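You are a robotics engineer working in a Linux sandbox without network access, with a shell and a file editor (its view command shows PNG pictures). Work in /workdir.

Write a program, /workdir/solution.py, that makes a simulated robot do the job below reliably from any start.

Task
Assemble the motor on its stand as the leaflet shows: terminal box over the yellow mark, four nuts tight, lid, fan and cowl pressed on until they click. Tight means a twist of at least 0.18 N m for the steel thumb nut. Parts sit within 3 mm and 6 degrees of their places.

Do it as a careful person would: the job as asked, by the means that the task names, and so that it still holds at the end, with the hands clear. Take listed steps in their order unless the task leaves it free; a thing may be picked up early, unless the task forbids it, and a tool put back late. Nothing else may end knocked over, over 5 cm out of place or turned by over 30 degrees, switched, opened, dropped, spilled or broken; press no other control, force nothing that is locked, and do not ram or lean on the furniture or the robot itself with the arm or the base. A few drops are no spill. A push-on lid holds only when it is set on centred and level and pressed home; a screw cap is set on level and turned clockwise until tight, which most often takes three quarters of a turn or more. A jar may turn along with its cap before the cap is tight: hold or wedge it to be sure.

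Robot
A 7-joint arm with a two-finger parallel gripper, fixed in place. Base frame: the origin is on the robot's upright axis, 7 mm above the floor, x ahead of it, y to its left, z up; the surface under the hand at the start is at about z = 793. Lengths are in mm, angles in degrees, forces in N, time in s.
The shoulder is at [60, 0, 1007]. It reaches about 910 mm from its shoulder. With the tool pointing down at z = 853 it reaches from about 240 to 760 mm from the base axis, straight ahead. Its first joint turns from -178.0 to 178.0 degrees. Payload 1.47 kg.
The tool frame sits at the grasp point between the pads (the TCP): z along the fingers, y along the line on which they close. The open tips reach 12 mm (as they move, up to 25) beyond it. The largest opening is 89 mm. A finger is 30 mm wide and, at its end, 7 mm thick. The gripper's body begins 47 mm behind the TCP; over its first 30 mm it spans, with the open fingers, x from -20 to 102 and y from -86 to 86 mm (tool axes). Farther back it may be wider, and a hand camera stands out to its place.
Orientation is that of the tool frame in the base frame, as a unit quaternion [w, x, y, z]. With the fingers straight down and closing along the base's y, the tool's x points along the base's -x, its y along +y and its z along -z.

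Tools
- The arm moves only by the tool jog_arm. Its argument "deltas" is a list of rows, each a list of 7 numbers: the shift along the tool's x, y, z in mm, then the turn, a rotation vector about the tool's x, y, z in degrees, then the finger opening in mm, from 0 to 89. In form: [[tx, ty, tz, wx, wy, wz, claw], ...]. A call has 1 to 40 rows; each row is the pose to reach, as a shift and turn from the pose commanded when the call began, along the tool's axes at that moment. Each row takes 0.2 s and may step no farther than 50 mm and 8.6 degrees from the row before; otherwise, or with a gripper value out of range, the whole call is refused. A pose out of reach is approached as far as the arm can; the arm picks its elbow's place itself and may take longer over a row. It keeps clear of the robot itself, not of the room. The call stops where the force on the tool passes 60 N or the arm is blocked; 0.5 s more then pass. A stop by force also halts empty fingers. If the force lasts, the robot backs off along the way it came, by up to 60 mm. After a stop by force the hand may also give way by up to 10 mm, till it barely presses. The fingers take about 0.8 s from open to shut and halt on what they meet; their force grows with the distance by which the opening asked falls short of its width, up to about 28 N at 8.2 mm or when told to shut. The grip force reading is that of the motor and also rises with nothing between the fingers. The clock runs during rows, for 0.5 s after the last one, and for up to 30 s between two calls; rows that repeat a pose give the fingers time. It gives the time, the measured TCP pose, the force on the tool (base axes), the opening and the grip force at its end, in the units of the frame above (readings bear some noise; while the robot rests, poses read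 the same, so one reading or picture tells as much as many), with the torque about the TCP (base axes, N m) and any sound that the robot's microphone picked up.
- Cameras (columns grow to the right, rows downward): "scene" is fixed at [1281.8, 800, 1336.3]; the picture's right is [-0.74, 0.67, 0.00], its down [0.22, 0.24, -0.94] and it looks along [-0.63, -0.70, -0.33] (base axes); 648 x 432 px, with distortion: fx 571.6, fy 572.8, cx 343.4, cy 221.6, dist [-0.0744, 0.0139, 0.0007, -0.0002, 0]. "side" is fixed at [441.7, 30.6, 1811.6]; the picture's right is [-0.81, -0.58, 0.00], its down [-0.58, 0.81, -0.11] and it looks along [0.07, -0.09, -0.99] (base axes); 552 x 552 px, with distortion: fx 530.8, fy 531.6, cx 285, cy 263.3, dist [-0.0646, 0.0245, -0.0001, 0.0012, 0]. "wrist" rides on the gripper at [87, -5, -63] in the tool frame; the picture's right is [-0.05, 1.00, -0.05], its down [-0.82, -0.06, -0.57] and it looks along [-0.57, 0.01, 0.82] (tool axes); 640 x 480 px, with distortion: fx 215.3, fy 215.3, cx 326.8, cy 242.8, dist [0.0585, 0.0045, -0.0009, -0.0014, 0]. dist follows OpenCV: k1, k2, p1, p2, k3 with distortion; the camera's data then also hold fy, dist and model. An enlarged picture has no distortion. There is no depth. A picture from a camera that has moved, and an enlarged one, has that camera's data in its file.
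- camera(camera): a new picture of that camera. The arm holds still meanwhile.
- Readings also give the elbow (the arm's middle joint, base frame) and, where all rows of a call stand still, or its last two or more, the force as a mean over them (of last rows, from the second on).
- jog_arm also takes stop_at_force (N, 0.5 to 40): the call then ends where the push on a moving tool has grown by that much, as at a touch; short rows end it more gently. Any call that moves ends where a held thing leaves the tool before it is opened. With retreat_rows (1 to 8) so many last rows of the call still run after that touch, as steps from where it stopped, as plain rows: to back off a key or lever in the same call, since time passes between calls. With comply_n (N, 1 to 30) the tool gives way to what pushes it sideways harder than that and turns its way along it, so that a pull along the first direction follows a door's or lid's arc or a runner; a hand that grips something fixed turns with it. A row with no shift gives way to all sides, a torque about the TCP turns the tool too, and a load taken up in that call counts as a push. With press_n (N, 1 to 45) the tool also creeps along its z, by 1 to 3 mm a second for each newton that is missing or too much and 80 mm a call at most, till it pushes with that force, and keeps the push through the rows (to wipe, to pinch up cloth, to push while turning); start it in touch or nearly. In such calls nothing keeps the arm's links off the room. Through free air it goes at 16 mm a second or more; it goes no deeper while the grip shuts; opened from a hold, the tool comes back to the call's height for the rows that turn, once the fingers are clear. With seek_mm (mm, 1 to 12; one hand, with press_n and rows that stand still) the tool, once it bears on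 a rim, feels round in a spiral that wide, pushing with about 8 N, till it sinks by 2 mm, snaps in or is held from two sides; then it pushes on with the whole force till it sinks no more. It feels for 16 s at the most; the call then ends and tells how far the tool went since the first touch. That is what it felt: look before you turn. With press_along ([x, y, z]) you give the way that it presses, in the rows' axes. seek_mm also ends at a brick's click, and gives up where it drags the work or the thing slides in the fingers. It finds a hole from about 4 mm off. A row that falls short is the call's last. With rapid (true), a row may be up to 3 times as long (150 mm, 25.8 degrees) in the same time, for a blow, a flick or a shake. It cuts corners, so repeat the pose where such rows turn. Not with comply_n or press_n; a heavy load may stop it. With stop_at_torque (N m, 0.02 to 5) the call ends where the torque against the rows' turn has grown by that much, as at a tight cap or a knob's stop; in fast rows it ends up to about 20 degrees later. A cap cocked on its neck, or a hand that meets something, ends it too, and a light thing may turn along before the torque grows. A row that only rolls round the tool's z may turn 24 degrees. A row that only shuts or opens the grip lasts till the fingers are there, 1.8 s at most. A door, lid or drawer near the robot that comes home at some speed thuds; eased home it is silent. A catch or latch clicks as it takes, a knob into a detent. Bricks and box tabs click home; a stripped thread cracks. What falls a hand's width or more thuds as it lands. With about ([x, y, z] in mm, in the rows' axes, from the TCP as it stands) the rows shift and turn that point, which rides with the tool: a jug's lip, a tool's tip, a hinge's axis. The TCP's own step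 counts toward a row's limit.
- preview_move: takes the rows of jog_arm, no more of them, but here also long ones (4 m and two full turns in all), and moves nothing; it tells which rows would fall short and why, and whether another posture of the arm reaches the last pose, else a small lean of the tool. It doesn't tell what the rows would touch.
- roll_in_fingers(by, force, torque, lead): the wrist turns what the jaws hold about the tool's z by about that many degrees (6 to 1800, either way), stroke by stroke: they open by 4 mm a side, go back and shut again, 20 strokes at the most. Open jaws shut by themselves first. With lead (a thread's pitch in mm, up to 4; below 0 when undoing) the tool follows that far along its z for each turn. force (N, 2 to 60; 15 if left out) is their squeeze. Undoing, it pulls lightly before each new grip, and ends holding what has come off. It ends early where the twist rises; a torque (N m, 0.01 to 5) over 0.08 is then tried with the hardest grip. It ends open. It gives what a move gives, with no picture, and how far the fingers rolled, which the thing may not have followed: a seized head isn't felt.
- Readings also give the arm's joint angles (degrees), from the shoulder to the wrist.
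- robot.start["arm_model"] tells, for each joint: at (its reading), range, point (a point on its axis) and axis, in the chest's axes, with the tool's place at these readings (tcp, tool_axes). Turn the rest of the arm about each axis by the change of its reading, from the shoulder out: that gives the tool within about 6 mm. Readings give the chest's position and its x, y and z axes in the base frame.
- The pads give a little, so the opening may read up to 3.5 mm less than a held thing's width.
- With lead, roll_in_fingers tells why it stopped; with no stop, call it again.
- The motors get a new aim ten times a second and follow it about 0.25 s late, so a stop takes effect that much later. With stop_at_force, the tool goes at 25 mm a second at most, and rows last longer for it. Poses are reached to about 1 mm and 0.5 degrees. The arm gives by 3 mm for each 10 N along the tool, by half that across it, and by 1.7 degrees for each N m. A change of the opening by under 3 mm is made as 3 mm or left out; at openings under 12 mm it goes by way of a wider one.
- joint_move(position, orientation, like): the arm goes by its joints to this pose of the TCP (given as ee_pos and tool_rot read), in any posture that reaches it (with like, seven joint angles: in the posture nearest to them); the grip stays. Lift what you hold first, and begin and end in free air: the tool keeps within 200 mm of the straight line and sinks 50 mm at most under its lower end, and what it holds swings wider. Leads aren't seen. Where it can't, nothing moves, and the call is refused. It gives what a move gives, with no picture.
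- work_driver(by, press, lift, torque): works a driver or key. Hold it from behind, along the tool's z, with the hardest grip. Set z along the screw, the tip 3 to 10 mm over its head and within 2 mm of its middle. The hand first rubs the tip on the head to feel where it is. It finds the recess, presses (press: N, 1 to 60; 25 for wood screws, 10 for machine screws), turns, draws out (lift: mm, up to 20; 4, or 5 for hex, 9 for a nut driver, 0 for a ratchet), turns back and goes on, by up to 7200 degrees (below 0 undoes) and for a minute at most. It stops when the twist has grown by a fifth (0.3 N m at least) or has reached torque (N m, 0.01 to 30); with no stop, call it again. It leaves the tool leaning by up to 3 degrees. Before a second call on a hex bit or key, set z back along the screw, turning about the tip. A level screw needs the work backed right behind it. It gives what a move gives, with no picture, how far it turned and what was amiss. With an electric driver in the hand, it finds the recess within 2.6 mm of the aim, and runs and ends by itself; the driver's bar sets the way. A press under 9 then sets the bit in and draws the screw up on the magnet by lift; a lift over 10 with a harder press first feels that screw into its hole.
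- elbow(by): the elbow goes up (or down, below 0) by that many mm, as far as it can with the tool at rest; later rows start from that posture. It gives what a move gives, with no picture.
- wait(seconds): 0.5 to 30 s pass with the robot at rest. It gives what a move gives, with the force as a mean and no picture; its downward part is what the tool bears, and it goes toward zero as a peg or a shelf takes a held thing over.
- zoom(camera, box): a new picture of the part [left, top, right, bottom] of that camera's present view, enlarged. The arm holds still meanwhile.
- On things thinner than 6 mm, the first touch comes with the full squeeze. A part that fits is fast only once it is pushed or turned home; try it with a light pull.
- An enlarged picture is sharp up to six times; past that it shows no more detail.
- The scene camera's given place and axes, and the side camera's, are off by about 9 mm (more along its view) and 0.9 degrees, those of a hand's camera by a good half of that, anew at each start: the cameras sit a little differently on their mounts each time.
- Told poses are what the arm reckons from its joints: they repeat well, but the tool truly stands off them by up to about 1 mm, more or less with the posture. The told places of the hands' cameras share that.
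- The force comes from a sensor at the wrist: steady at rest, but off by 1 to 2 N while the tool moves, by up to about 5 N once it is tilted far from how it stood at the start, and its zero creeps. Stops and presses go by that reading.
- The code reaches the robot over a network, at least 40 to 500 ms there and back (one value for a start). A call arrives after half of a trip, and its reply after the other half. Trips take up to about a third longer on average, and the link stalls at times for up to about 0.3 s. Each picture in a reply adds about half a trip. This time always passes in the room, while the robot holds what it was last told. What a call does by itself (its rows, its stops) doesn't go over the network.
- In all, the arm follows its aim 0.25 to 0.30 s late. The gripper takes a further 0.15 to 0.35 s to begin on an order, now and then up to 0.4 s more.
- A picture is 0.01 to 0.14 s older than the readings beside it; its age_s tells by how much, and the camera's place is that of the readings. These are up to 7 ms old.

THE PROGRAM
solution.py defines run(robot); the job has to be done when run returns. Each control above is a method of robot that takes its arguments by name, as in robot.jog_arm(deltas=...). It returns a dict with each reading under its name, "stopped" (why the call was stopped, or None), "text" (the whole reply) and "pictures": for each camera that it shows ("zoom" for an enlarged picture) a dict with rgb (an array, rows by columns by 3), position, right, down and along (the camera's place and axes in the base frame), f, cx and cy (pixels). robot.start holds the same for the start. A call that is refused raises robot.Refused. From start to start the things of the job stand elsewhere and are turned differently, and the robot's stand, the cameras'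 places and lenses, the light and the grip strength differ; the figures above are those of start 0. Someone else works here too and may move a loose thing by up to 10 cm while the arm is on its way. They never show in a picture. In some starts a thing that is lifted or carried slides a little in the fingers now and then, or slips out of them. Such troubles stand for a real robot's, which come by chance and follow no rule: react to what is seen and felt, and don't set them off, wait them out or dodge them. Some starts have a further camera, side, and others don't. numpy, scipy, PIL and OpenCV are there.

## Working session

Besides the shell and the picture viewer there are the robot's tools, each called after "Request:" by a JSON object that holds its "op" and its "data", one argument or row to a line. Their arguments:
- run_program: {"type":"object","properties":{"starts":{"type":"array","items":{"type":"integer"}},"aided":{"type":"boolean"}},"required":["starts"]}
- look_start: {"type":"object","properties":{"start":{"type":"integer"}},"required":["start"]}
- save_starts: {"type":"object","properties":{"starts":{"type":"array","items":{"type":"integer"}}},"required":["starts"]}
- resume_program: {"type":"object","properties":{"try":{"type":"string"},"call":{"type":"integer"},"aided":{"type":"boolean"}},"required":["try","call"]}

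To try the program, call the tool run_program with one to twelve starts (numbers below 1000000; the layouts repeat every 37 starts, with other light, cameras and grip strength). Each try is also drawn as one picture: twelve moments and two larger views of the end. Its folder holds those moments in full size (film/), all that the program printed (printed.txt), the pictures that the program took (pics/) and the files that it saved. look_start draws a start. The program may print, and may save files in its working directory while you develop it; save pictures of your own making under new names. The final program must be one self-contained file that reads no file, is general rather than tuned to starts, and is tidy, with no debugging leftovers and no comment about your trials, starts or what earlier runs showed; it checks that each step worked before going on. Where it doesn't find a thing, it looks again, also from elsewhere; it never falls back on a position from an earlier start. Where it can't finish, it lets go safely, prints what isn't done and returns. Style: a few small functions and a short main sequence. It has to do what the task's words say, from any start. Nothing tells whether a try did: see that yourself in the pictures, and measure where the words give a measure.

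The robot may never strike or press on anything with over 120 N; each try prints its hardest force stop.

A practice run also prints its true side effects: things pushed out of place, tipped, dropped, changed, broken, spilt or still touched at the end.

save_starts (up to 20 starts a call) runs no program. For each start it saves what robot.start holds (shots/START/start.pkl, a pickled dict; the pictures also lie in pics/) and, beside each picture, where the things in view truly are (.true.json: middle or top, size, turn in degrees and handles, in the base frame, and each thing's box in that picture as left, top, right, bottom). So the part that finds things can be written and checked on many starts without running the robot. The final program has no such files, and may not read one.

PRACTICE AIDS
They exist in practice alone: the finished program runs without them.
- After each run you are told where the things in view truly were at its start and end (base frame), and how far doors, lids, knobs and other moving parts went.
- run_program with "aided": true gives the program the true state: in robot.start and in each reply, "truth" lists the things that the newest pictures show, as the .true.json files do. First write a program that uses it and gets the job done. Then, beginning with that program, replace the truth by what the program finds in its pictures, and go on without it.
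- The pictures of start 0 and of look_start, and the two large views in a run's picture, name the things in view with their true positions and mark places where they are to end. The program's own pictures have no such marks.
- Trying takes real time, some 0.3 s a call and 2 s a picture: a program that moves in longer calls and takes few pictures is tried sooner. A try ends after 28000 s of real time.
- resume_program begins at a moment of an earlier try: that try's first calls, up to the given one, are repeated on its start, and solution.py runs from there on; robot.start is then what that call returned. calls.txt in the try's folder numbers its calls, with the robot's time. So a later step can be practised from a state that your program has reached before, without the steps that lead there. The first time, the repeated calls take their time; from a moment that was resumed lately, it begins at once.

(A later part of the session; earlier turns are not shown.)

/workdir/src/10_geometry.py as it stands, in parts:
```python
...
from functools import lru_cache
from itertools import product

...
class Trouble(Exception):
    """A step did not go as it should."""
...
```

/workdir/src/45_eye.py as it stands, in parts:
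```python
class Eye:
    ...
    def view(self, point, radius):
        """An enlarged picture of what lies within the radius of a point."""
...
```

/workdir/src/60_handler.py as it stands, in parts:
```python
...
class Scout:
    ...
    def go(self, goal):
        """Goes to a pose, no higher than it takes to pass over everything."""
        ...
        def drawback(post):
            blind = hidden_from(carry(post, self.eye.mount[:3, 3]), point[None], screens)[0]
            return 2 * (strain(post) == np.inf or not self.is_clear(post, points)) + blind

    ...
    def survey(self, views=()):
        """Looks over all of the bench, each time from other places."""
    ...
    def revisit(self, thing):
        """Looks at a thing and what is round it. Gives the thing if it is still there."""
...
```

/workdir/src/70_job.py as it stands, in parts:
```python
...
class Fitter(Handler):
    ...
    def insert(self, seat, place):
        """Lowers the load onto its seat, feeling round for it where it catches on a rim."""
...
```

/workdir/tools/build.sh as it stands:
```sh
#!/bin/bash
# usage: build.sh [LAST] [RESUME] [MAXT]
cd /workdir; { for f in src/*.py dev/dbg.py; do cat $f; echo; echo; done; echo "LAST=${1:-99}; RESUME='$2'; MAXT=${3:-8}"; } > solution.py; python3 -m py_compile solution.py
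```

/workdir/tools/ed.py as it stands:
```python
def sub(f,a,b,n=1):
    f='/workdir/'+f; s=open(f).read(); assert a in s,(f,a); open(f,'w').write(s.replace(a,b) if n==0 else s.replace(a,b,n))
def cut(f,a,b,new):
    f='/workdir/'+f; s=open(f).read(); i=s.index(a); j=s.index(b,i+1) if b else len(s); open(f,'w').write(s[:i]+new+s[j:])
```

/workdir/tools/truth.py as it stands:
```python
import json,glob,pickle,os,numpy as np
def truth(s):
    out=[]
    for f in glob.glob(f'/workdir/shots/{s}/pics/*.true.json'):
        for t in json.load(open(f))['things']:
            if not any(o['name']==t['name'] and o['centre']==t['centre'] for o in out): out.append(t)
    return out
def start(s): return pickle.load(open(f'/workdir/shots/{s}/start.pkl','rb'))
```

```bash
cd /workdir && cat src/40_arm.py src/45_eye.py src/50_plan.py src/55_seats.py
```

```text
# ---------------------------------------------------------------- the arm

SHOULDER = np.array([60.0, 0.0, 1007.0])
UPPER_ARM, FOREARM, FOREARM_CRANK, WRIST_OFFSET, HAND_LENGTH = 297.7, 351.2, 0.2263, 76.0, 246.7
FULL_STRETCH, ROLL_LIMIT, WIDE_OPEN = 642.0, 165.0, 89.0
DOWN = turn(x=180)


def bearing_of(point):
    return heading(point - SHOULDER)


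def stretch_of(tool):
    """The distance from shoulder to wrist that a pose of the tool takes."""
    hub = carry(inverse(tool), SHOULDER) + [0, 0, HAND_LENGTH]
    return np.hypot(hub[2], norm(hub[:2]) - WRIST_OFFSET)


def posture_of(tool):
    """The elbow, the wrist and the last two joints' angles for a pose of the tool, with the elbow up."""
    axis = tool[:3, 2]
    hub = tool[:3, 3] - HAND_LENGTH * axis
    outward = hub - SHOULDER
    offset = unit(outward - (outward @ axis) * axis)
    for _ in range(4):
        wrist = hub - WRIST_OFFSET * offset
        line, span = unit(wrist - SHOULDER), min(norm(wrist - SHOULDER), UPPER_ARM + FOREARM - 1)
        across = unit(np.cross(UP, line))
        run = (span ** 2 + UPPER_ARM ** 2 - FOREARM ** 2) / (2 * span)
        elbow = SHOULDER + run * line + np.sqrt(max(UPPER_ARM ** 2 - run ** 2, 0)) * np.cross(line, across)
        forearm = unit(wrist - elbow + FOREARM_CRANK * np.cross(across, wrist - elbow))
        bend = forearm - (forearm @ axis) * axis
        offset = unit(0.15 * offset + bend * np.sign(bend @ offset))
    return elbow, wrist, heading([forearm @ axis, forearm @ offset]), -heading(offset @ tool[:3, :3])


def attitude_of(tool, last_joint=None):
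    """The tool's lean (two numbers) and roll, seen from the shoulder."""
    local = turn(z=-bearing_of(tool[:3, 3])) @ tool
    lean = unit(np.cross(-UP, local[:3, 2])) * angle_between(-UP, local[:3, 2])
    near = -(posture_of(tool)[3] if last_joint is None else last_joint)
    return np.r_[lean[:2], near + wrap(heading((turn(*-lean) @ local)[:3, 0]) - near)]


def tool_at(point, attitude):
    point = np.asarray(point, float)
    return shift(*point) @ turn(z=bearing_of(point)) @ turn(*attitude[:2]) @ turn(z=attitude[2]) @ DOWN


def within_reach(tool):
    """The pose, leaning outward as far as the arm's length calls for."""
    axis = unit(np.cross(tool[:3, 3] - SHOULDER, UP))
    for _ in range(70):
        if stretch_of(tool) <= FULL_STRETCH:
            break
        tool = about(tool[:3, 3], turn(*axis)) @ tool
    return tool


def steps_between(start, end, step=45.0, swing=8.0):
    six = six_of(inverse(start) @ end)
    count = int(max(norm(six[:3]) / step, norm(six[3:]) / swing)) + 1
    return [start @ motion(six * (k + 1) / count) for k in range(count)]


class Arm:
    """Moves the tool to poses in the base frame, keeping track of the pose that is commanded (aim)."""

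    def __init__(self, robot):
        self.robot = robot
        self.note(robot.start)
        self.reset_aim()
        self.claw = min(self.opening, WIDE_OPEN)
        self.clicks = 0

    def note(self, reply):
        w, x, y, z = reply["tool_rot"]
        self.pose = motion([*reply["ee_pos"], *Rotation.from_quat([x, y, z, w]).as_rotvec(degrees=True)])
        self.force = np.array(reply.get("mean force", reply["contact_force"]))
        self.torque = np.array(reply["ft_torque"])
        self.opening, self.joints, self.text = reply["opening"], reply["joint angles"], reply["text"]
        self.stopped, self.heard = bool(reply["stopped"]), reply.get("heard")

    def reset_aim(self):
        self.aim, self.readings = self.pose, 1

    def rows_for(self, poses):
        return [[*six_of(inverse(self.aim) @ pose), self.claw] for pose in poses]

    def send(self, rows, **options):
        """One call through these rows. Tells whether it came to their end."""
        self.note(self.robot.jog_arm(deltas=np.array(rows, float).tolist(), **options))
        self.clicks += any(sound in str(self.heard) for sound in ("snap", "click"))
        if self.stopped or "out of reach" in self.text or "press_n" in options:
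            self.reset_aim()
            if "left the tool" in self.text:
                raise Trouble("a part slipped out of the fingers")
            return False
        self.aim = self.aim @ motion(rows[-1][:6])
        return True

    def follow(self, poses, step=45.0):
        """Goes through the poses in free air."""
        path = [pose for start, end in zip([self.aim, *poses], poses) for pose in steps_between(start, end, step)]
        path += path[-1:]
        while path:
            rows = self.rows_for(path[:40])
            count = min([k for k, row in enumerate(rows) if norm(row[3:6]) > 160] + [40])
            if not self.send(rows[:count]):
                raise Trouble("the arm did not get through")
            path = path[count:]
        miss = six_of(inverse(self.aim) @ self.pose)
        self.readings = min(self.readings + 1, 5) if norm(miss[:3]) < 1 else 1
        self.aim = self.aim @ motion(miss / self.readings)

    def move(self, pose, step=45.0):
        self.follow([pose], step)

    def rise(self, height, step=45.0):
        self.follow([within_reach(shift(z=height * share) @ self.aim) for share in (0.5, 1)], step)

    def route(self, goal):
        """Poses across to the goal at the level of the lower end, with the last joint kept inside its range."""
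        level = min(self.aim[2, 3], goal[2, 3])
        first = np.r_[self.aim[:2, 3], level, attitude_of(self.aim, self.joints[6])]
        last = np.r_[goal[:2, 3], level, attitude_of(goal)]
        count = int(max(norm((last - first)[:3]) / 36, norm((last - first)[3:]) / 6.2)) + 2
        return [tool_at(step[:3], step[3:]) for step in np.linspace(first, last, count)]

    def grip(self, opening):
        self.claw = float(np.clip(opening, 0, WIDE_OPEN))
        self.send(self.rows_for([self.aim] * 3))

    def feel(self, goal, force):
        """Moves straight toward a pose until it meets that force. Tells whether it did."""
        start, way = self.aim, six_of(inverse(self.aim) @ goal)
        if self.send(self.rows_for(steps_between(start, goal, max(2.0, norm(way[:3]) / 39))), stop_at_force=force):
            return False
        if not self.stopped:
            raise Trouble("a pose is out of reach")
        self.aim = start @ motion(way * (carry(inverse(start), self.pose[:3, 3]) @ way[:3]) / norm(way[:3]) ** 2)
        return True

    def push_down(self, force, rows, **options):
        down = -self.aim[2, :3]
        self.send(self.rows_for([self.aim] * rows), press_n=force, press_along=down.tolist(), **options)

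    def helix(self, centre, angle, pitch=0.0):
        """Rows that turn the tool about the upright through a point, following a thread of that pitch."""
        axis, rows = self.aim[2, :3], []
        upright = axis[2] < -0.9997
        axis, pivot = (-UP, np.zeros(3)) if upright else (axis, carry(inverse(self.aim), centre))
        for part in np.linspace(0, angle, int(abs(angle) / (23 if upright else 8.4)) + 2)[1:]:
            moved = pivot - carry(turn(*axis * part), pivot) + axis * pitch * part / 360
            rows.append([*moved, *axis * part, self.claw])
        return rows

    def settle(self, tool):
        """Goes by the joints to a pose in free air, ending with the elbow up."""
        x, y, z, w = map(float, Rotation.from_matrix(tool[:3, :3]).as_quat())
        like = [float(bearing_of(tool[:3, 3])), 0, 0, 110, 0, 70, float(posture_of(tool)[3])]
        self.note(self.robot.joint_move(position=tool[:3, 3].tolist(), orientation=[w, x, y, z], like=like))
        self.reset_aim()
class Eye:
    """The wrist camera."""

    def __init__(self, robot, arm):
        self.robot, self.arm = robot, arm
        self.lens = robot.camera(camera="wrist")["pictures"]["wrist"]
        self.mount = inverse(arm.pose) @ camera_pose(self.lens)
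        self.correction = np.eye(4)

    def post(self, point, height, lean=15.0, aside=0.0):
        """A pose of the tool that has the camera about this high over a point, which the fingers leave in sight."""
        tool = tool_at(point, [aside, -lean, 0])
        sight = carry(turn(y=-17), UP) * height + self.mount[:3, 3]
        for _ in range(3):
            tool = within_reach(shift(*point - carry(tool, sight)) @ tool)
        return tool

    def view(self, point, radius):
        """An enlarged picture of what lies within the radius of a point."""
        seen = carry(inverse(self.arm.pose @ self.mount @ self.correction), point)
        depth, focal, size = max(seen[2], 30), self.lens["f"], np.array(self.lens["rgb"].shape[1::-1])
        flat = seen[:2] / depth
        half = size * min(0.5, radius * focal * norm(seen) / depth ** 2 / size[1])
        pixel = flat * (1 + self.lens.get("dist", [0])[0] * flat @ flat) * focal + [self.lens["cx"], self.lens["cy"]]
        pixel = np.clip(pixel, half, size - half)
        reply = self.robot.zoom(camera="wrist", box=[int(value) for value in np.r_[pixel - half, pixel + half]])
        return View(reply["pictures"]["zoom"], self.correction, Thing(hand(round(self.arm.opening)), self.arm.pose))
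# ---------------------------------------------------------------- planning grasps

GAP = 4.0
STEEP, SLANTED = (0, 10, -10, 20, -20), (30, -30, 38, -38, 45, -45, 52, -52, 60, -60)
ROUND, SQUARE = range(0, 360, 15), range(0, 360, 90)


@dataclass
class Grasp:
    """The tool's pose in the frame of a part, and the part's width between the fingers."""
    pose: np.ndarray
    width: float
    tilt: float
    cost: float


def grasps(width, level, floor, yaws, tilts=STEEP + SLANTED, offsets=(0,), depth=0.0, cost=0.0):
    """Grasps with the finger tips at that level of the part's axis, or depth beyond, and no corner below floor."""
    found = []
    for yaw, tilt, offset in product(yaws, tilts, offsets):
        corner = np.sign(tilt) * max(0, 15 - (level - floor) / (abs(np.sin(np.radians(tilt))) + 1e-6))
        pose = turn(z=yaw) @ shift(offset, 0, level) @ turn(y=tilt) @ DOWN @ shift(-corner, 0, depth - tip_reach(width))
        found.append(Grasp(pose, width, tilt, cost + abs(offset) / 20))
    return found


ACROSS = [sign * tilt for sign in (1, -1) for tilt in (30, 45, 55, 65, 75, 85)]
GRASPS = {
    BEARING: grasps(30, 3.2, 1.3, ROUND),
    STATOR: grasps(70.8, 50, 30, ROUND) + grasps(70.8, 62, 30, ROUND, SLANTED, cost=0.5),
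    BOARD: grasps(28, 8, 2, (90, 270), offsets=(0, 4, -4)) + grasps(20, 8, 2, (0, 180)),
    LID: grasps(40.3, 11, 2, (90, 270), offsets=(0, 6, -6)) + grasps(32.3, 11, 2, (0, 180)),
    ROTOR: grasps(9.6, 108, 0, ROUND, STEEP) + grasps(37, 66, 0, ROUND, ACROSS, depth=8)
    + grasps(9.6, 114, 0, ROUND, ACROSS, depth=7, cost=12),
    SHIELD: grasps(66, 8, 2, SQUARE),
    NUT: grasps(23.7, 8.5, 2, ROUND, SLANTED) + grasps(23.7, 8.5, 7.5, ROUND, STEEP),
    FAN: grasps(18, 13, 11.5, ROUND),
    COWL: grasps(70.8, 20, 3, ROUND),
}


def strain(tool):
    """How awkward a pose of the tool is for the arm; infinite where it is out of reach."""
    if not 140 < stretch_of(tool) <= FULL_STRETCH or tool[2, 2] > -0.1:
        return np.inf
    _, _, bend, roll = posture_of(tool)
    if abs(roll) > ROLL_LIMIT or not 12 < bend < 150:
        return np.inf
    lean = angle_between(tool[:3, 2], -UP)
    return (roll / 130) ** 2 + lean / 10 + (lean / 40) ** 2 + 12 * abs(tool[2, 1])


def clearance(tool, opening, points, level):
    """How far the hand and the wrist stay from the points and the table, with a margin that grows toward the wrist."""
    shape = hand(round(opening))
    local = carry(inverse(tool), points)
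    local = local[np.all(np.abs(local - [30, 0, -120]) < [115, 120, 195], axis=1)]
    gaps = distance_to(shape.solids, local) + 0.05 * np.minimum(local[:, 2] + 25, 0)
    table = carry(tool, shape.skin)[:, 2] - level + 0.05 * np.minimum(shape.skin[:, 2] + 25, 0)
    elbow, wrist, _, _ = posture_of(tool)
    joints = [norm(points[::7] - joint).min() - 70 for joint in (wrist, 0.7 * wrist + 0.3 * elbow)]
    return min(gaps.min(initial=25), 6 * (table.min() - 0.3), *joints)


def crowding(tool, opening, points, level):
    gap = clearance(tool, opening, points, level)
    return np.inf if gap < 0.4 else 0.5 * max(0, 4 - gap) ** 2 + 0.15 * max(0, 10 - gap)


def plan(bench, part, choices, places, ways=()):
    """The best of the grasps for taking the part to one of the places, with that place, or None.

    ways are further motions of the part about its place that the arm has to be able to make.
    """
    around = bench.skin(part)
    best, least, tried = None, np.inf, 0
    for cost, grasp in cheapest((strain(part.pose @ grasp.pose) + grasp.cost, grasp) for grasp in choices):
        if cost >= least or tried > 25:
            break
        opening = grasp.width and grasp.width + 2 * GAP
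        cost += crowding(part.pose @ grasp.pose, opening, around, bench.level)
        if cost >= least or clearance(part.pose @ grasp.pose, opening, part.skin, 0) < 1:
            continue
        tried += best is not None
        for more, place in cheapest((strain(place @ grasp.pose), place) for place in places):
            if cost + more >= least:
                break
            more += crowding(place @ grasp.pose, opening, around, bench.level)
            if cost + more < least and all(strain(tool) + crowding(tool, grasp.width, around, bench.level) < np.inf
                                           for tool in (about(place[:3, 3], way) @ place @ grasp.pose for way in ways)):
                best, least = (grasp, place), cost + more
    DBG.cost = least  #DBG
    return best


def cheapest(pairs):
    return sorted((pair for pair in pairs if pair[0] < np.inf), key=lambda pair: pair[0])


def turns_of(shape, pose):
    """All the poses in which a shape looks the same as in this one."""
    return [pose @ turn(z=yaw) for yaw in range(0, 360, shape.period if shape.period > 45 else 15)]
# ---------------------------------------------------------------- the job

@dataclass
class Seat:
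    """Where a part belongs on its base, how high over it the two are lined up, and how far it may drop in."""
    shape: Shape
    base: Shape
    at: tuple
    hover: float
    slack: float = 2.0


NUT_SEATS = [Seat(NUT, STAND, (*at, 140), 22) for at in STUDS]
BODY = [Seat(BEARING, STAND, (0, 0, 51), 28, 3.4), Seat(STATOR, STAND, (0, 0, 48), 28),
        Seat(BOARD, STATOR, (0, -53, 46), 40), Seat(LID, STATOR, (0, -53, 46.5), 40),
        Seat(ROTOR, STAND, (0, 0, 22), 115), Seat(BEARING, ROTOR, (0, 0, 94.5), 64), Seat(SHIELD, STAND, (0, 0, 121.3), 50)]
COVERS = [Seat(FAN, ROTOR, (0, 0, 122.5), 50), Seat(COWL, SHIELD, (0, 0, 13.3), 45)]
IN_HOLDER = Seat(ROTOR, HOLDER, (0, 0, 5.5), 55)
```

```bash
cd /workdir && cat src/60_handler.py src/70_job.py
```

```text
# ---------------------------------------------------------------- looking round

class Scout:
    """Gets the hand about without touching anything, and keeps the knowledge of the bench up to date."""

    def __init__(self, robot):
        self.robot, self.arm = robot, Arm(robot)
        self.eye = Eye(robot, self.arm)
        self.bench, self.load, self.surveys = None, None, 0

    def carried(self, tool):
        """The load, which is kept in the tool's frame, for that pose of the tool."""
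        return [replace(self.load, pose=tool @ self.load.pose)] if self.load else []

    def is_clear(self, tool, points):
        opening = max(self.arm.claw, self.arm.opening)
        gaps = [other.distance_to(load.skin[::3]).min() for load in self.carried(tool) for other in self.bench.others()
                if norm(other.middle - load.middle) < other.shape.radius + load.shape.radius + 15]
        gaps += [load.skin[:, 2].min() - self.bench.level for load in self.carried(tool)]
        return min(gaps, default=99) > 14 and clearance(tool, opening, points, self.bench.level + 15) > 10

    def go(self, goal):
        """Goes to a pose, no higher than it takes to pass over everything."""
        if abs(self.arm.joints[2]) > 25 and not self.load and goal[2, 3] > self.bench.level + 190:
            self.arm.rise(max(1, self.bench.level + 300 - self.arm.aim[2, 3]))
            self.arm.settle(self.arm.aim)
        points, heights, route = self.bench.skin()[::2], [], self.arm.route(goal)
        for tool in route:
            lifts = np.arange(0, 400, 15.0)
            heights.append(next((lift for lift in lifts if self.is_clear(within_reach(shift(z=lift) @ tool), points)), 400))
        heights = np.max([heights[:1] + heights[:-1], heights, heights[1:] + heights[-1:]], axis=0)
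        heights[0] = max(heights[0], self.arm.aim[2, 3] - route[0][2, 3])
        heights[-1] = max(heights[-1], goal[2, 3] - route[-1][2, 3])
        heights = np.minimum(np.maximum.accumulate(heights), np.maximum.accumulate(heights[::-1])[::-1])
        corners = [self.arm.aim, *(shift(z=height) @ tool for height, tool in zip(heights, route)), goal]
        self.arm.follow([within_reach(pose) for leg in zip(corners, corners[1:]) for pose in steps_between(*leg, 42, 7)])

    def see(self, thing, *left_out, centre=None, radius=None):
        """The thing as a close picture from here shows it."""
        view = self.eye.view(thing.middle if centre is None else centre, radius or thing.shape.radius + 10)
        return fit(thing, [view], self.bench.others(*left_out) + self.carried(self.arm.pose))

    def look(self, point, height, radius, aside=0):
        """Goes to where the camera has a free sight of a point, and takes a picture."""
        def drawback(post):
            blind = hidden_from(carry(post, self.eye.mount[:3, 3]), point[None], screens)[0]
            return 2 * (strain(post) == np.inf or not self.is_clear(post, points)) + blind

        self.arm.claw, points = WIDE_OPEN, self.bench.skin()
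        screens = [thing for thing in self.bench.others() if norm(thing.middle - point) > 10]
        posts = [self.eye.post(point, height + more, lean, aside + side)
                 for more, side, lean in product((0, 70), (0, -20, 20), (15, 30, 0))]
        self.go(next((post for post in posts if not drawback(post)), None) if not all(map(drawback, posts))
                else min(posts, key=drawback))
        return self.eye.view(point, radius)

    def spot_stand(self):
        """Looks for the stand from high up, first where the scene camera is aimed."""
        scene = self.robot.start["pictures"]["scene"]
        gaze = scene["position"] + np.array(scene["along"]) * (900 - scene["position"][2]) / scene["along"][2]
        self.arm.claw = WIDE_OPEN
        self.arm.rise(max(1, TABLE + 375 - self.arm.pose[2, 3]))
        for aside in (0, 25, -25, 50, -50, 80, -80):
            centre = SHOULDER * [1, 1, 0] + carry(turn(z=bearing_of(gaze) + aside), [550, 0, TABLE])
            self.arm.settle(self.eye.post(centre, 470, 20))
            view = self.eye.view(centre, 260)
            for hunch in candidates(STAND, np.eye(4), view, TABLE, 1):
                stand = fit(replace(hunch, play=(5, 5, 12, 0, 0, 4)), [view])
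                if stand.score > SURE:
                    return stand, view
        raise Trouble("the stand is not to be seen")

    def get_bearings(self):
        """Finds the stand, sets the camera right by looking at it from all sides, and surveys the bench."""
        stand, view = self.spot_stand()
        self.bench, views = Bench(stand), [view]
        for attitude, offset in (([0, -30, 0], (-10, 0, -260)), ([0, 0, 0], (-60, 110, -200)), ([0, 0, 90], (0, 0, -195)),
                                 ([0, 0, 0], (-60, -110, -200)), ([0, 0, -90], (0, 0, -195))):
            self.go(within_reach(tool_at(stand.pose[:3, 3], attitude) @ shift(*offset)))
            views.append(self.eye.view(stand.middle + 8 * UP, 85))
        stand, self.eye.correction = calibrate(stand, views)
        if stand.score < SURE:
            raise Trouble("the stand could not be measured")
        self.bench = Bench(stand)
        self.survey(views[:1])

    def survey(self, views=()):
        """Looks over all of the bench, each time from other places."""
        stand = self.bench.motor[0].pose[:3, 3]
        frame = shift(*stand) @ turn(z=bearing_of(stand) + (0, 20, -20)[self.surveys % 3])
        aside, spread = (0, 18, -18)[self.surveys % 3], 1 + 0.2 * (self.surveys % 2)
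        self.surveys += 1
        self.arm.rise(max(1, self.bench.level + 340 - self.arm.aim[2, 3]))
        spots = ((0, 0), (-220, 0), (-220, -250), (0, -250), (200, -250), (200, 0), (200, 250), (0, 250), (-220, 250))
        self.bench.update([*views] + [self.look(carry(frame, [x, y * spread, 0]), 420, 160, aside) for x, y in spots])

    def locate(self, shape, near):
        """A loose thing of that shape, freshly seen: one at the point near, or else the one with the most room."""
        def merit(thing):
            room = min(other.distance_to(thing.middle) for other in self.bench.others(thing))
            return min(room, 40) + 100 * thing.score + 200 * (norm(thing.middle - near) < 30)

        surveys = self.surveys
        while self.surveys < surveys + 3 or shape in [thing.shape for thing in self.bench.loose]:
            known = [thing for thing in self.bench.loose if thing.shape is shape]
            found = self.revisit(max(known, key=merit)) if known else self.survey()
            if found:
                return found
        raise Trouble(f"no {shape.name} is to be seen")

    def revisit(self, thing):
        """Looks at a thing and what is round it. Gives the thing if it is still there."""
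        self.bench.update([self.look(thing.middle, 300, 140)])
        found = [other for other in self.bench.loose if other.shape is thing.shape and norm(other.middle - thing.middle) < 20]
        self.bench.loose = [other for other in self.bench.loose if other not in found[:1]]
        if not found or found[0] is thing:
            return None
        thing, screens = found[0], self.bench.others()
        if thing.shape is ROTOR or thing.play != ON_TABLE:
            views = [self.look(thing.middle, 240, thing.shape.radius + 12, aside) for aside in (-20, 20)]
            thing = fit(thing, views, screens)
            if thing.shape is ROTOR:
                thing = fit(right_way_round(thing, views, screens), views, screens)
        self.bench.loose += [thing] * (thing.score > SEEN)
        return thing if thing.score > SEEN else None


# ---------------------------------------------------------------- handling parts

SLIDING = (4, 0.3, 4, 0.3, 6, 0.3)


class Handler(Scout):
    """Picks parts up and puts them down."""

    width, as_gripped = 0.0, None

    def reach_for(self, part, grasp):
        """Brings the open fingers over a part, with a last look at it. Gives the tool's pose for the grasp."""
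        self.arm.claw, back = grasp.width and grasp.width + 2 * GAP, shift(z=-48)
        self.go(within_reach(part.pose @ grasp.pose @ back))
        seen = self.see(replace(part, play=ON_TABLE), part)
        if seen.score < SEEN or norm(seen.middle - part.middle) > 6:
            raise Trouble(f"the {part.shape.name} has been moved")
        part.pose = seen.pose
        self.arm.move(within_reach(part.pose @ grasp.pose @ back))
        return part.pose @ grasp.pose

    def take(self, part, grasp):
        if self.arm.feel(self.reach_for(part, grasp), 7):
            raise Trouble(f"something is in the way of the {part.shape.name}")
        self.arm.grip(0)
        if abs(self.arm.opening - grasp.width) > 3.5:
            raise Trouble(f"the fingers missed the {part.shape.name}")
        view, screens = self.eye.view(part.middle, part.shape.radius + 6), self.bench.others(part)
        gripped = fit(replace(part, play=(1.5, 1.5, 0, 0, 0, 3)), [view], screens)
        to_tool = inverse(self.arm.pose)
        self.as_gripped = to_tool @ fit(replace(gripped, play=SLIDING), [view], screens, self.arm.pose[:3, :3]).pose
        self.load, self.width = replace(gripped, pose=to_tool @ gripped.pose), self.arm.opening
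        DBG.log('took', part.shape.name, 'opening', self.width, 'off', six_of(self.load.pose @ grasp.pose))  #DBG
        self.bench.loose.remove(part)

    def pick_up(self, part, grasp):
        self.take(part, grasp)
        self.arm.rise(22, 8)

    def holds(self):
        return self.load is not None and self.arm.opening > self.width - 5

    def check_load(self):
        """Looks whether the load has slid in the fingers, and takes account of that."""
        name, tool = self.load.shape.name, self.arm.pose
        expected = Thing(self.load.shape, tool @ self.as_gripped, SLIDING)
        seen = fit(expected, [self.eye.view(expected.middle, expected.shape.radius + 6)], self.bench.others(), tool[:3, :3])
        DBG.log('slid', six_of(inverse(expected.pose) @ seen.pose), 'opening', self.arm.opening)  #DBG
        if not self.holds() or seen.score < SEEN:
            raise Trouble(f"the {name} has slipped")
        if norm(seen.skin - expected.skin).max() > 1.2:
            self.load.pose = inverse(tool) @ seen.pose @ inverse(self.as_gripped) @ self.load.pose
            self.as_gripped = inverse(tool) @ seen.pose

    def tool_for(self, place, height=0.0):
        return shift(z=height) @ place @ inverse(self.load.pose)

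    def release(self, place, play):
        """Lets the load go, expecting it to end in that place, and draws the fingers back."""
        part, self.load = Thing(self.load.shape, place, play, 1.0), None
        self.bench.loose.append(part)
        self.draw_back()
        return part

    def draw_back(self):
        if self.arm.claw < self.arm.opening - 2:
            self.arm.grip(self.arm.opening + 2 * GAP)
        self.arm.move(within_reach(self.arm.aim @ shift(z=-55)), 15)

    def set_down(self, place):
        self.go(within_reach(self.tool_for(place, 25)))
        self.check_load()
        self.arm.move(within_reach(self.tool_for(place, 15)))
        self.arm.feel(self.tool_for(place, -3), 3)
        return self.release(place, ON_TABLE)

    def move_aside(self, part):
        """Moves a part to where it can be gripped better, or else a neighbour that hems it in."""
        for thing in sorted(self.bench.loose, key=lambda other: other.distance_to(part.skin).min() - 99 * (other is part)):
            if thing.shape in GRASPS and thing.distance_to(part.skin).min() < 70:
                choice = plan(self.bench, thing, GRASPS[thing.shape], self.bench.free_places(thing))
                DBG.plan('aside', thing, choice)  #DBG
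                if choice:
                    self.pick_up(thing, choice[0])
                    return self.set_down(choice[1])
        raise Trouble(f"the {part.shape.name} cannot be gripped")

    def recover(self):
        """After a mishap: puts down what is still in the fingers, and gets clear."""
        if self.holds() and not self.arm.feel(within_reach(shift(z=30) @ self.arm.aim), 20):
            places = self.bench.free_places(self.carried(self.arm.pose)[0])
            points = self.bench.skin()
            choices = cheapest((strain(self.tool_for(place))
                                + crowding(self.tool_for(place), self.width + 2 * GAP, points, self.bench.level - 2), place)
                               for place in places)
            if choices:
                self.go(within_reach(self.tool_for(choices[0][1], 40)))
                self.arm.feel(self.tool_for(choices[0][1], -3), 3)
        if self.load:
            self.release(self.carried(self.arm.pose)[0].pose, ANYHOW)
        else:
            self.draw_back()
TIGHT, PITCH = 0.27, 1.0
SEATED, STROKES = (1.5, 1.5, 1.5, 2, 2, 2), (turn(z=60), turn(z=-60))
THUMBS = {LID: grasps(0, 28, 28, (90, 270), STEEP, (1, -1)), FAN: grasps(0, 26, 26, ROUND, STEEP),
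          COWL: grasps(0, 42, 42, ROUND, STEEP)}


class Fitter(Handler):
    """Builds the motor."""

    def pose_of(self, seat):
        base = self.bench.all_of(seat.base)[0].pose
        return shift(*carry(base, seat.at)) @ turn(z=heading(base[:3, 0]))

    def sits(self, part, seat):
        miss = inverse(self.pose_of(seat)) @ part.pose
        yaw = wrap(heading(miss[:3, 0]), part.shape.period or 1e-3)
        DBG.log('sits?', part.shape.name, miss[:3, 3], 'tilt %.1f yaw %.1f score %.2f' % (angle_between(miss[:3, 2], UP), yaw, part.score))  #DBG
        return part.score > SEEN and norm(miss[:3, 3]) < 3.2 and angle_between(miss[:3, 2], UP) < 4.5 and abs(yaw) < 3.5

    def plan_for(self, part, seat):
        choices = [grasp for grasp in GRASPS[part.shape] if grasp.tilt in STEEP or seat is IN_HOLDER]
        ways = [shift(z=seat.hover), *STROKES * (part.shape is NUT)]
        choice = plan(self.bench, part, choices, turns_of(part.shape, self.pose_of(seat)), ways)
        DBG.plan('seat on ' + seat.base.name, part, choice)  #DBG
        return choice

    def fetch(self, part, seat):
        """Picks a part up so that it can go on its seat, by way of another place if need be. Gives its pose there."""
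        for _ in range(5):
            choice = self.plan_for(part, seat)
            if choice:
                self.pick_up(part, choice[0])
                return choice[1]
            if part.shape is ROTOR and seat is not IN_HOLDER:
                self.stand_rotor_up(part)
            else:
                self.move_aside(part)
            part = self.locate(part.shape, self.bench.loose[-1].middle)
        raise Trouble(f"the {part.shape.name} cannot be gripped as it has to be")

    def line_up(self, seat, place):
        """Brings the load over its seat, going by pictures of both. Gives the pose it is to end in."""
        base, spin = self.bench.all_of(seat.base)[0], inverse(self.pose_of(seat)) @ place
        self.go(within_reach(self.tool_for(place, seat.hover)))
        self.check_load()
        seen = self.see(replace(base, play=FIRM if base.shape is not STATOR else (1, 1, 0, 0, 0, 2)), base)
        DBG.log('base moved', six_of(inverse(base.pose) @ seen.pose))  #DBG
        if seen.score > SEEN:
            base.pose = seen.pose
        place = self.pose_of(seat) @ spin
        self.arm.move(within_reach(self.tool_for(place, seat.hover)))
        return place

    def insert(self, seat, place):
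        """Lowers the load onto its seat, feeling round for it where it catches on a rim."""
        def gap():
            return (self.arm.pose @ self.load.pose)[2, 3] - place[2, 3]

        for _ in range(3):
            place = self.line_up(seat, place)
            self.arm.feel(self.tool_for(place, -2.5), 5)
            DBG.log('gap %.1f' % gap(), self.arm.force)  #DBG
            if gap() > seat.slack:
                self.arm.push_down(8, 3, seek_mm=3)
                DBG.log('sought, gap %.1f' % gap(), self.arm.force, six_of(inverse(place) @ self.arm.pose @ self.load.pose))  #DBG
            if gap() < seat.slack:
                return place
        raise Trouble(f"the {seat.shape.name} does not go onto its seat")

    def put_on(self, part, seat):
        """Puts a loose part on its seat unless it is there already, and makes sure of it."""
        if not self.sits(part, seat):
            part = self.release(self.insert(seat, self.fetch(part, seat)), SEATED)
            seen = self.see(part, part)
            if not self.sits(seen, seat):
                part = seen = self.revisit(part)
            if not seen or not self.sits(seen, seat):
                raise Trouble(f"the {seat.shape.name} is not on its seat")
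        return part

    def stand_rotor_up(self, rotor):
        if self.bench.missing(HOLDER):
            self.move_aside(rotor)
            self.survey()
            raise Trouble("the rotor holder was not to be seen")
        self.put_on(rotor, IN_HOLDER)

    def clear_stand(self):
        """A rotor that leans on something might topple or be in the way, so it goes into its holder early."""
        for rotor in self.bench.all_of(ROTOR):
            if abs(rotor.pose[2, 2]) > 0.15:
                self.stand_rotor_up(self.locate(ROTOR, rotor.middle))

    def install(self, seat):
        clicks = self.arm.clicks
        part = self.put_on(self.locate(seat.shape, carry(self.pose_of(seat), seat.shape.middle)), seat)
        if seat.shape in THUMBS:
            self.press_home(part, clicks)
        self.bench.loose.remove(part)
        self.bench.motor.append(part)

    def press_home(self, part, clicks):
        """Presses on a part with the shut fingers, harder each time, until it clicks."""
        choice = plan(self.bench, part, THUMBS[part.shape], [part.pose])
        if not choice:
            raise Trouble(f"the {part.shape.name} is out of reach")
        self.arm.feel(shift(z=-8) @ self.reach_for(part, choice[0]), 4)
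        for force in (20, 32, 45, 45):
            if force == 20 or self.arm.clicks == clicks:
                self.arm.push_down(force, 8, comply_n=2)
                DBG.log('pressed', force, self.arm.force, self.arm.pose[2, 3] - self.bench.level, self.arm.heard)  #DBG
        self.draw_back()
        if self.arm.clicks == clicks:
            raise Trouble(f"the {part.shape.name} does not click")

    def room_to_turn(self, stud, way):
        angles = way * np.arange(8, 329, 8)
        return next((angle - 8 * way for angle in angles if strain(about(stud, turn(z=angle)) @ self.arm.aim) == np.inf),
                    angles[-1])

    def screw(self, stud, angle):
        """Turns the gripped nut clockwise, stroke by stroke. Tells whether it became snug before that angle."""
        arm = self.arm
        while angle > 0:
            if self.room_to_turn(stud, -1) > -min(angle + 30, 100):
                arm.grip(arm.opening + 2 * GAP)
                arm.send(arm.helix(stud, self.room_to_turn(stud, 1)))
                arm.grip(0)
            if abs(arm.opening - 23.7) > 3:
                raise Trouble("the nut is not between the fingers")
            stroke = min(angle, max(8, -self.room_to_turn(stud, -1) - 16))
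            if not arm.send(arm.helix(stud, -stroke, PITCH), stop_at_torque=0.08):
                return True
            angle -= stroke
        return False

    def run_nut_on(self, seat):
        """Starts a nut on its stud and runs it down to just above the shield."""
        stud = self.pose_of(seat)[:3, 3]
        place = self.insert(seat, self.fetch(self.locate(NUT, stud), seat))
        stud = self.carried(self.arm.aim)[0].middle
        self.arm.send(self.arm.helix(stud, self.room_to_turn(stud, 1)))
        self.arm.move(shift(z=-0.8) @ self.arm.aim)
        self.screw(stud, 300)
        threaded = self.arm.aim
        if not self.arm.feel(shift(z=5) @ threaded, 5):
            raise Trouble("the nut did not catch the thread")
        self.arm.move(shift(z=0.5) @ threaded)
        nut, self.load = Thing(NUT, shift(z=-5) @ place), None
        self.bench.motor.append(nut)
        snug = self.screw(stud, 1500)
        DBG.log('run down', snug, self.arm.pose[2, 3] - threaded[2, 3], self.arm.force, self.arm.torque)  #DBG
        self.draw_back()

    def tighten(self, nut):
        """Turns a nut until it takes the twist that counts as tight. Gives the angle that it took."""
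        choice = plan(self.bench, nut, [grasp for grasp in GRASPS[NUT] if grasp.tilt in STEEP], [nut.pose], STROKES)
        if not choice or self.arm.feel(self.reach_for(nut, choice[0]), 7):
            raise Trouble("a nut cannot be gripped")
        arm, stud, zero, twists = self.arm, nut.middle, self.arm.torque[2], []
        arm.grip(0)
        while len(twists) < 45:
            if len(twists) % 9 == 3 and max(twists[-3:]) < 0.05:
                self.screw(stud, 720)
            arm.send(arm.helix(stud, -2.5, PITCH))
            twists.append(arm.torque[2] - zero)
            if twists[-1] > TIGHT or len(twists) > 5 and min(twists[-5:]) > 0.2:
                DBG.log('twists', np.array(twists), arm.force)  #DBG
                self.draw_back()
                return len(twists)
        DBG.log('twists', np.array(twists), arm.force)  #DBG
        raise Trouble("a nut does not get tight")

    def tighten_nuts(self):
        """Goes round the nuts crosswise until none of them gives any more."""
        for _ in range(4):
            if max(self.tighten(nut) for nut in self.bench.all_of(NUT)) <= 3:
                return

    def persist(self, step, *arguments):
        for tries_left in range(5, -1, -1):
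            try:
                DBG.step(step.__name__, arguments)  #DBG
                return step(*arguments)
            except (Trouble, self.robot.Refused) as trouble:
                DBG.trouble(trouble, self)  #DBG
                self.recover()
                if not tries_left:
                    raise


def run(robot):
    robot = Spy(robot)  #DBG
    fitter = Fitter(robot)
    steps = [("finding the parts", fitter.get_bearings), ("clearing the stand", fitter.clear_stand)]
    steps += [(seat.shape.name, fitter.install, seat) for seat in BODY]
    steps += [(seat.shape.name, fitter.run_nut_on, seat) for seat in NUT_SEATS]
    steps += [("tightening the nuts", fitter.tighten_nuts)]
    steps += [(seat.shape.name, fitter.install, seat) for seat in COVERS]
    steps = DBG.select(fitter, steps)  #DBG
    for done, (_, *step) in enumerate(steps):
        try:
            fitter.persist(*step)
            DBG.save(fitter)  #DBG
        except (Trouble, robot.Refused) as trouble:
            print(f"Stopped because {trouble}. Not done:", ", ".join(name for name, *_ in steps[done:]))
            break
    fitter.arm.rise(80)
    DBG.end(fitter)  #DBG
```

View /workdir/start0/pics/000_scene.png

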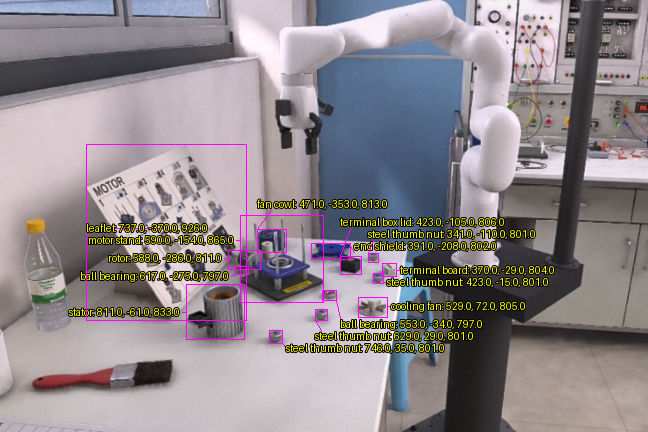

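```bash
cd /workdir && cat tools/ed.py tools/lib.py tools/sv.py tools/det2.py tools/plan1.py; ls runs tmp | head -120; ls runs/017*
```

```text
def sub(f,a,b,n=1):
    f='/workdir/'+f; s=open(f).read(); assert a in s,(f,a); open(f,'w').write(s.replace(a,b) if n==0 else s.replace(a,b,n))
def cut(f,a,b,new):
    f='/workdir/'+f; s=open(f).read(); i=s.index(a); j=s.index(b,i+1) if b else len(s); open(f,'w').write(s[:i]+new+s[j:])
import glob,json,sys,os
_src=''
for f in sorted(glob.glob('/workdir/src/*.py'))+['/workdir/dev/dbg.py']:
    exec(compile(open(f).read(),f,'exec'),globals())
sys.path.insert(0,'/workdir/tools')
from truth import truth,start
from mont import mont
def loadpic(p):
    d=json.load(open(p[:-4]+'.json')); d=dict(d); d['rgb']=cv2.imread(p)[...,::-1].copy(); return d
DBG.out='/workdir/tmp'
exec(open('/workdir/tools/lib.py').read())
SV={int(p.split('start')[1].split('/')[0]):p for p in glob.glob('/workdir/runs/01[56]_start*/survey.pkl')}
NAMES={'ball bearing':BEARING,'stator':STATOR,'rotor':ROTOR,'end shield':SHIELD,'terminal board':BOARD,'steel thumb nut':NUT,'terminal box lid':LID,'cooling fan':FAN,'fan cowl':COWL,'motor stand':STAND}
def load(s):
    d=pickle.load(open(SV[s],'rb'))
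    d['V']=[View(x['pic'],d['c'],Thing(hand(round(x['opening'])),x['pose'])) for x in d['D']]
    d['SV']=[v for v,x in zip(d['V'],d['D']) if x['tag']=='survey']
    d['T']=truth(s)
    return d
def crop(v,sh,P,txt='',size=150):
    u=v.project(carry(P,sh.middle)); h=(sh.radius+6)*v.scale_at(carry(P,sh.middle)); k=size/2/h
    M=np.array([[k,0,size/2-k*u.real],[0,k,size/2-k*u.imag]])
    im=cv2.warpAffine(v.picture['rgb'][...,::-1],M,(size,size),flags=cv2.INTER_CUBIC)
    for _,e in sights_of(Thing(sh,P),sh.edges,[v],[]):
        for w in (trace(v,inverse(v.pose)@P,e)[0]-u)*k+size/2*(1+1j): cv2.circle(im,(int(w.real*16),int(w.imag*16)),8,(0,255,0),-1,cv2.LINE_AA,4)
    cv2.putText(im,txt,(2,11),0,0.38,(0,255,255),1,cv2.LINE_AA); return im
def ortho(v,P,hx,hy,k=4,tick=10):
    X,Y=np.meshgrid(np.arange(-hx*k,hx*k)/k,-np.arange(-hy*k,hy*k)/k)
    u=v.project(carry(P,np.stack([X,Y,0*X],-1))); im=sample(v.picture['rgb'][...,::-1].copy(),u)
    for x in range(-hx//tick*tick,hx+1,tick):
        cv2.line(im,(int((x+hx)*k),0),(int((x+hx)*k),6),(0,255,255)); 
        if x%(2*tick)==0: cv2.putText(im,str(x),(int((x+hx)*k)-8,18),0,0.35,(0,255,255),1)
    for y in range(-hy//tick*tick,hy+1,tick):
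        cv2.line(im,(0,int((hy-y)*k)),(6,int((hy-y)*k)),(0,255,255)); cv2.putText(im,str(y),(8,int((hy-y)*k)+4),0,0.35,(0,255,255),1)
    return im
exec(open('/workdir/tools/sv.py').read())
DBG.quiet=1
import multiprocessing as mp
cv2.setNumThreads(1)
INV={v:k for k,v in NAMES.items()}; INV[LEAFLET]='leaflet'; INV[HOLDER]='holder'
def err(t,T):
    mid=carry(t.pose,t.shape.middle+([0,-16.8,0] if t.shape is STATOR else [0,154,0] if t.shape is LEAFLET else np.zeros(3)))
    return min([norm((mid-o['centre'])[:2]) for o in T if o['name']==INV[t.shape]] or [-1])
def job(s):
    d=load(s); b=Bench(Thing(STAND,d['S'])); out='%2d '%s; t0=time.time(); T=d['T']+d['truth']+d['last']
    for sh in KIT:
        for rests,play in RESTS.get(sh,[([np.eye(4)],ON_TABLE)]):
            if b.missing(sh): b.find(sh,rests,play,d['SV'])
        if sh is ROTOR and not b.missing(sh): b.loose[-1]=right_way_round(b.loose[-1],d['SV'],b.others(b.loose[-1]))
        mine=[t for t in b.loose if t.shape is sh]; fp=max([t.score for t in DBG.found if b.has_room(t)]+[0])
        out+='%s %.2f/%.2f e%.0f%s| '%(sh.name.split()[-1][:4],min([t.score for t in mine] or [0]),fp,max([err(t,T) for t in mine] or [0]),' MISS' if b.missing(sh) else '')
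    pickle.dump([(t.shape.name,t.pose) for t in b.others()],open('/workdir/tmp/bench%d.pkl'%s,'wb'))
    return out+'%.0fs'%(time.time()-t0)
if __name__=='__main__':
    for o in mp.Pool(2).imap(job,[int(a) for a in sys.argv[1:]] or sorted(SV)): print(o,flush=True)
exec(open('/workdir/tools/sv.py').read())
import multiprocessing as mp
SH={s.name:s for s in [*KIT,STAND]}
def job(s):
    B=[Thing(SH[n],P) for n,P in pickle.load(open('/workdir/tmp/bench%d.pkl'%s,'rb'))]
    f=Fitter.__new__(Fitter); b=f.bench=Bench(B[0]); b.loose=B[1:]; b.used=[t.middle[:2] for t in B]; out='%2d '%s; t0=time.time()
    if any(b.missing(x) for x in KIT): return out+'incomplete'
    r=b.all_of(ROTOR)[0]
    for seat in [IN_HOLDER]*int(abs(r.pose[2,2])>.15)+BODY[:4]+[IN_HOLDER]+BODY[4:]+NUT_SEATS+COVERS:
        p=[t for t in b.loose if t.shape is seat.shape][0]; out+=p.shape.name.split()[-1][:3]+' '
        c=f.plan_for(p,seat)
        if not c:
            c=plan(b,p,GRASPS[p.shape],b.free_places(p))
            if not c: out+='STUCK '
            else: out+='(%d)'%c[0].tilt; p.pose=c[1]; c=f.plan_for(p,seat)
        out+='%d/%.0f '%(c[0].tilt,DBG.cost) if c else 'NONE '
        p.pose=f.pose_of(seat)
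        if p.shape in THUMBS and not plan(b,p,THUMBS[p.shape],[p.pose]): out+='NOPRESS '
        if seat is not IN_HOLDER: b.loose.remove(p); b.motor.append(p)
        if p.shape is NUT:
            p.pose=shift(z=-5)@p.pose
            if not plan(b,p,[g for g in GRASPS[NUT] if g.tilt in STEEP],[p.pose],STROKES): out+='NOTIGHT '
    return out+'%.0fs'%(time.time()-t0)
if __name__=='__main__':
    for o in mp.Pool(2).imap(job,[int(a) for a in sys.argv[1:]] or sorted(SV)): print(o,flush=True)
runs:
003_start0
004_start26
005_start26
006_start26
007_start26
008_start26
009_start26
010_start26
011_start26
012_start26
013_start26
014_start26
015_start29
015_start3
015_start31
015_start8
016_start14
016_start16
016_start17
016_start21
016_start22
016_start25
016_start27
016_start30
016_start32
016_start35
016_start6
016_start7
017_start26

tmp:
a.jpg
bench14.pkl
bench16.pkl
bench17.pkl
bench21.pkl
bench22.pkl
bench25.pkl
bench27.pkl
bench29.pkl
bench3.pkl
bench30.pkl
bench31.pkl
bench32.pkl
bench35.pkl
bench6.pkl
bench7.pkl
bench8.pkl
c1.py
c2.py
det1.pkl
fit
l1.py
l2.py
log.txt
m.png
m1.png
m2.png
st_a.pkl
st_b.pkl
st_c.pkl
st_d.pkl
st_e.pkl
st_f.pkl
st_g.pkl
st_h.pkl
st_i.pkl
st_j.pkl
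st_k.pkl
st_l.pkl
st_m.pkl
st_n.pkl
st_o.pkl
st_p.pkl
st_q.pkl
st_r.pkl
st_s.pkl
v1.py
calls.txt
film
film.png
pics
printed.txt
solution.py
trace.txt
```

```bash
cd /workdir && cat > tmp/e.py <<'E'
import sys; sys.path.insert(0,'/workdir/tools')
from ed import *
H='src/60_handler.py'
sub(H,'class Scout:','TABLE = 797.0  # roughly; the stand tells the true level\n\n\nclass Scout:')
cut(H,'        self.go(next((post for post in posts','        return self.eye.view(point, radius)','''        self.go(next(chain((post for post in posts if not drawback(post)), sorted(posts[:1] + posts[9:], key=drawback))))
''')
cut(H,'        surveys = self.surveys\n','        raise Trouble(f"no {shape.name} is','''        surveys = self.surveys
        for _ in range(10):
            known = [thing for thing in self.bench.loose if thing.shape is shape]
            if known and (found := self.revisit(max(known, key=merit))):
                return found
            if not known and self.surveys < surveys + 3:
                self.survey()
''')
sub('src/10_geometry.py','import product','import chain, product')
E
python3 tmp/e.py; python3 --version; tools/build.sh 4 "" 3; grep -n "def look" -A14 src/60_handler.py
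```

```text
Python 3.13.15
46:    def look(self, point, height, radius, aside=0):
47-        """Goes to where the camera has a free sight of a point, and takes a picture."""
48-        def drawback(post):
49-            blind = hidden_from(carry(post, self.eye.mount[:3, 3]), point[None], screens)[0]
50-            return 2 * (strain(post) == np.inf or not self.is_clear(post, points)) + blind
51-
52-        self.arm.claw, points = WIDE_OPEN, self.bench.skin()
53-        screens = [thing for thing in self.bench.others() if norm(thing.middle - point) > 10]
54-        posts = [self.eye.post(point, height + more, lean, aside + side)
55-                 for more, side, lean in product((0, 70), (0, -20, 20), (15, 30, 0))]
56-        self.go(next(chain((post for post in posts if not drawback(post)), sorted(posts[:1] + posts[9:], key=drawback))))
57-        return self.eye.view(point, radius)
58-
59-    def spot_stand(self):
60-        """Looks for the stand from high up, first where the scene camera is aimed."""
```

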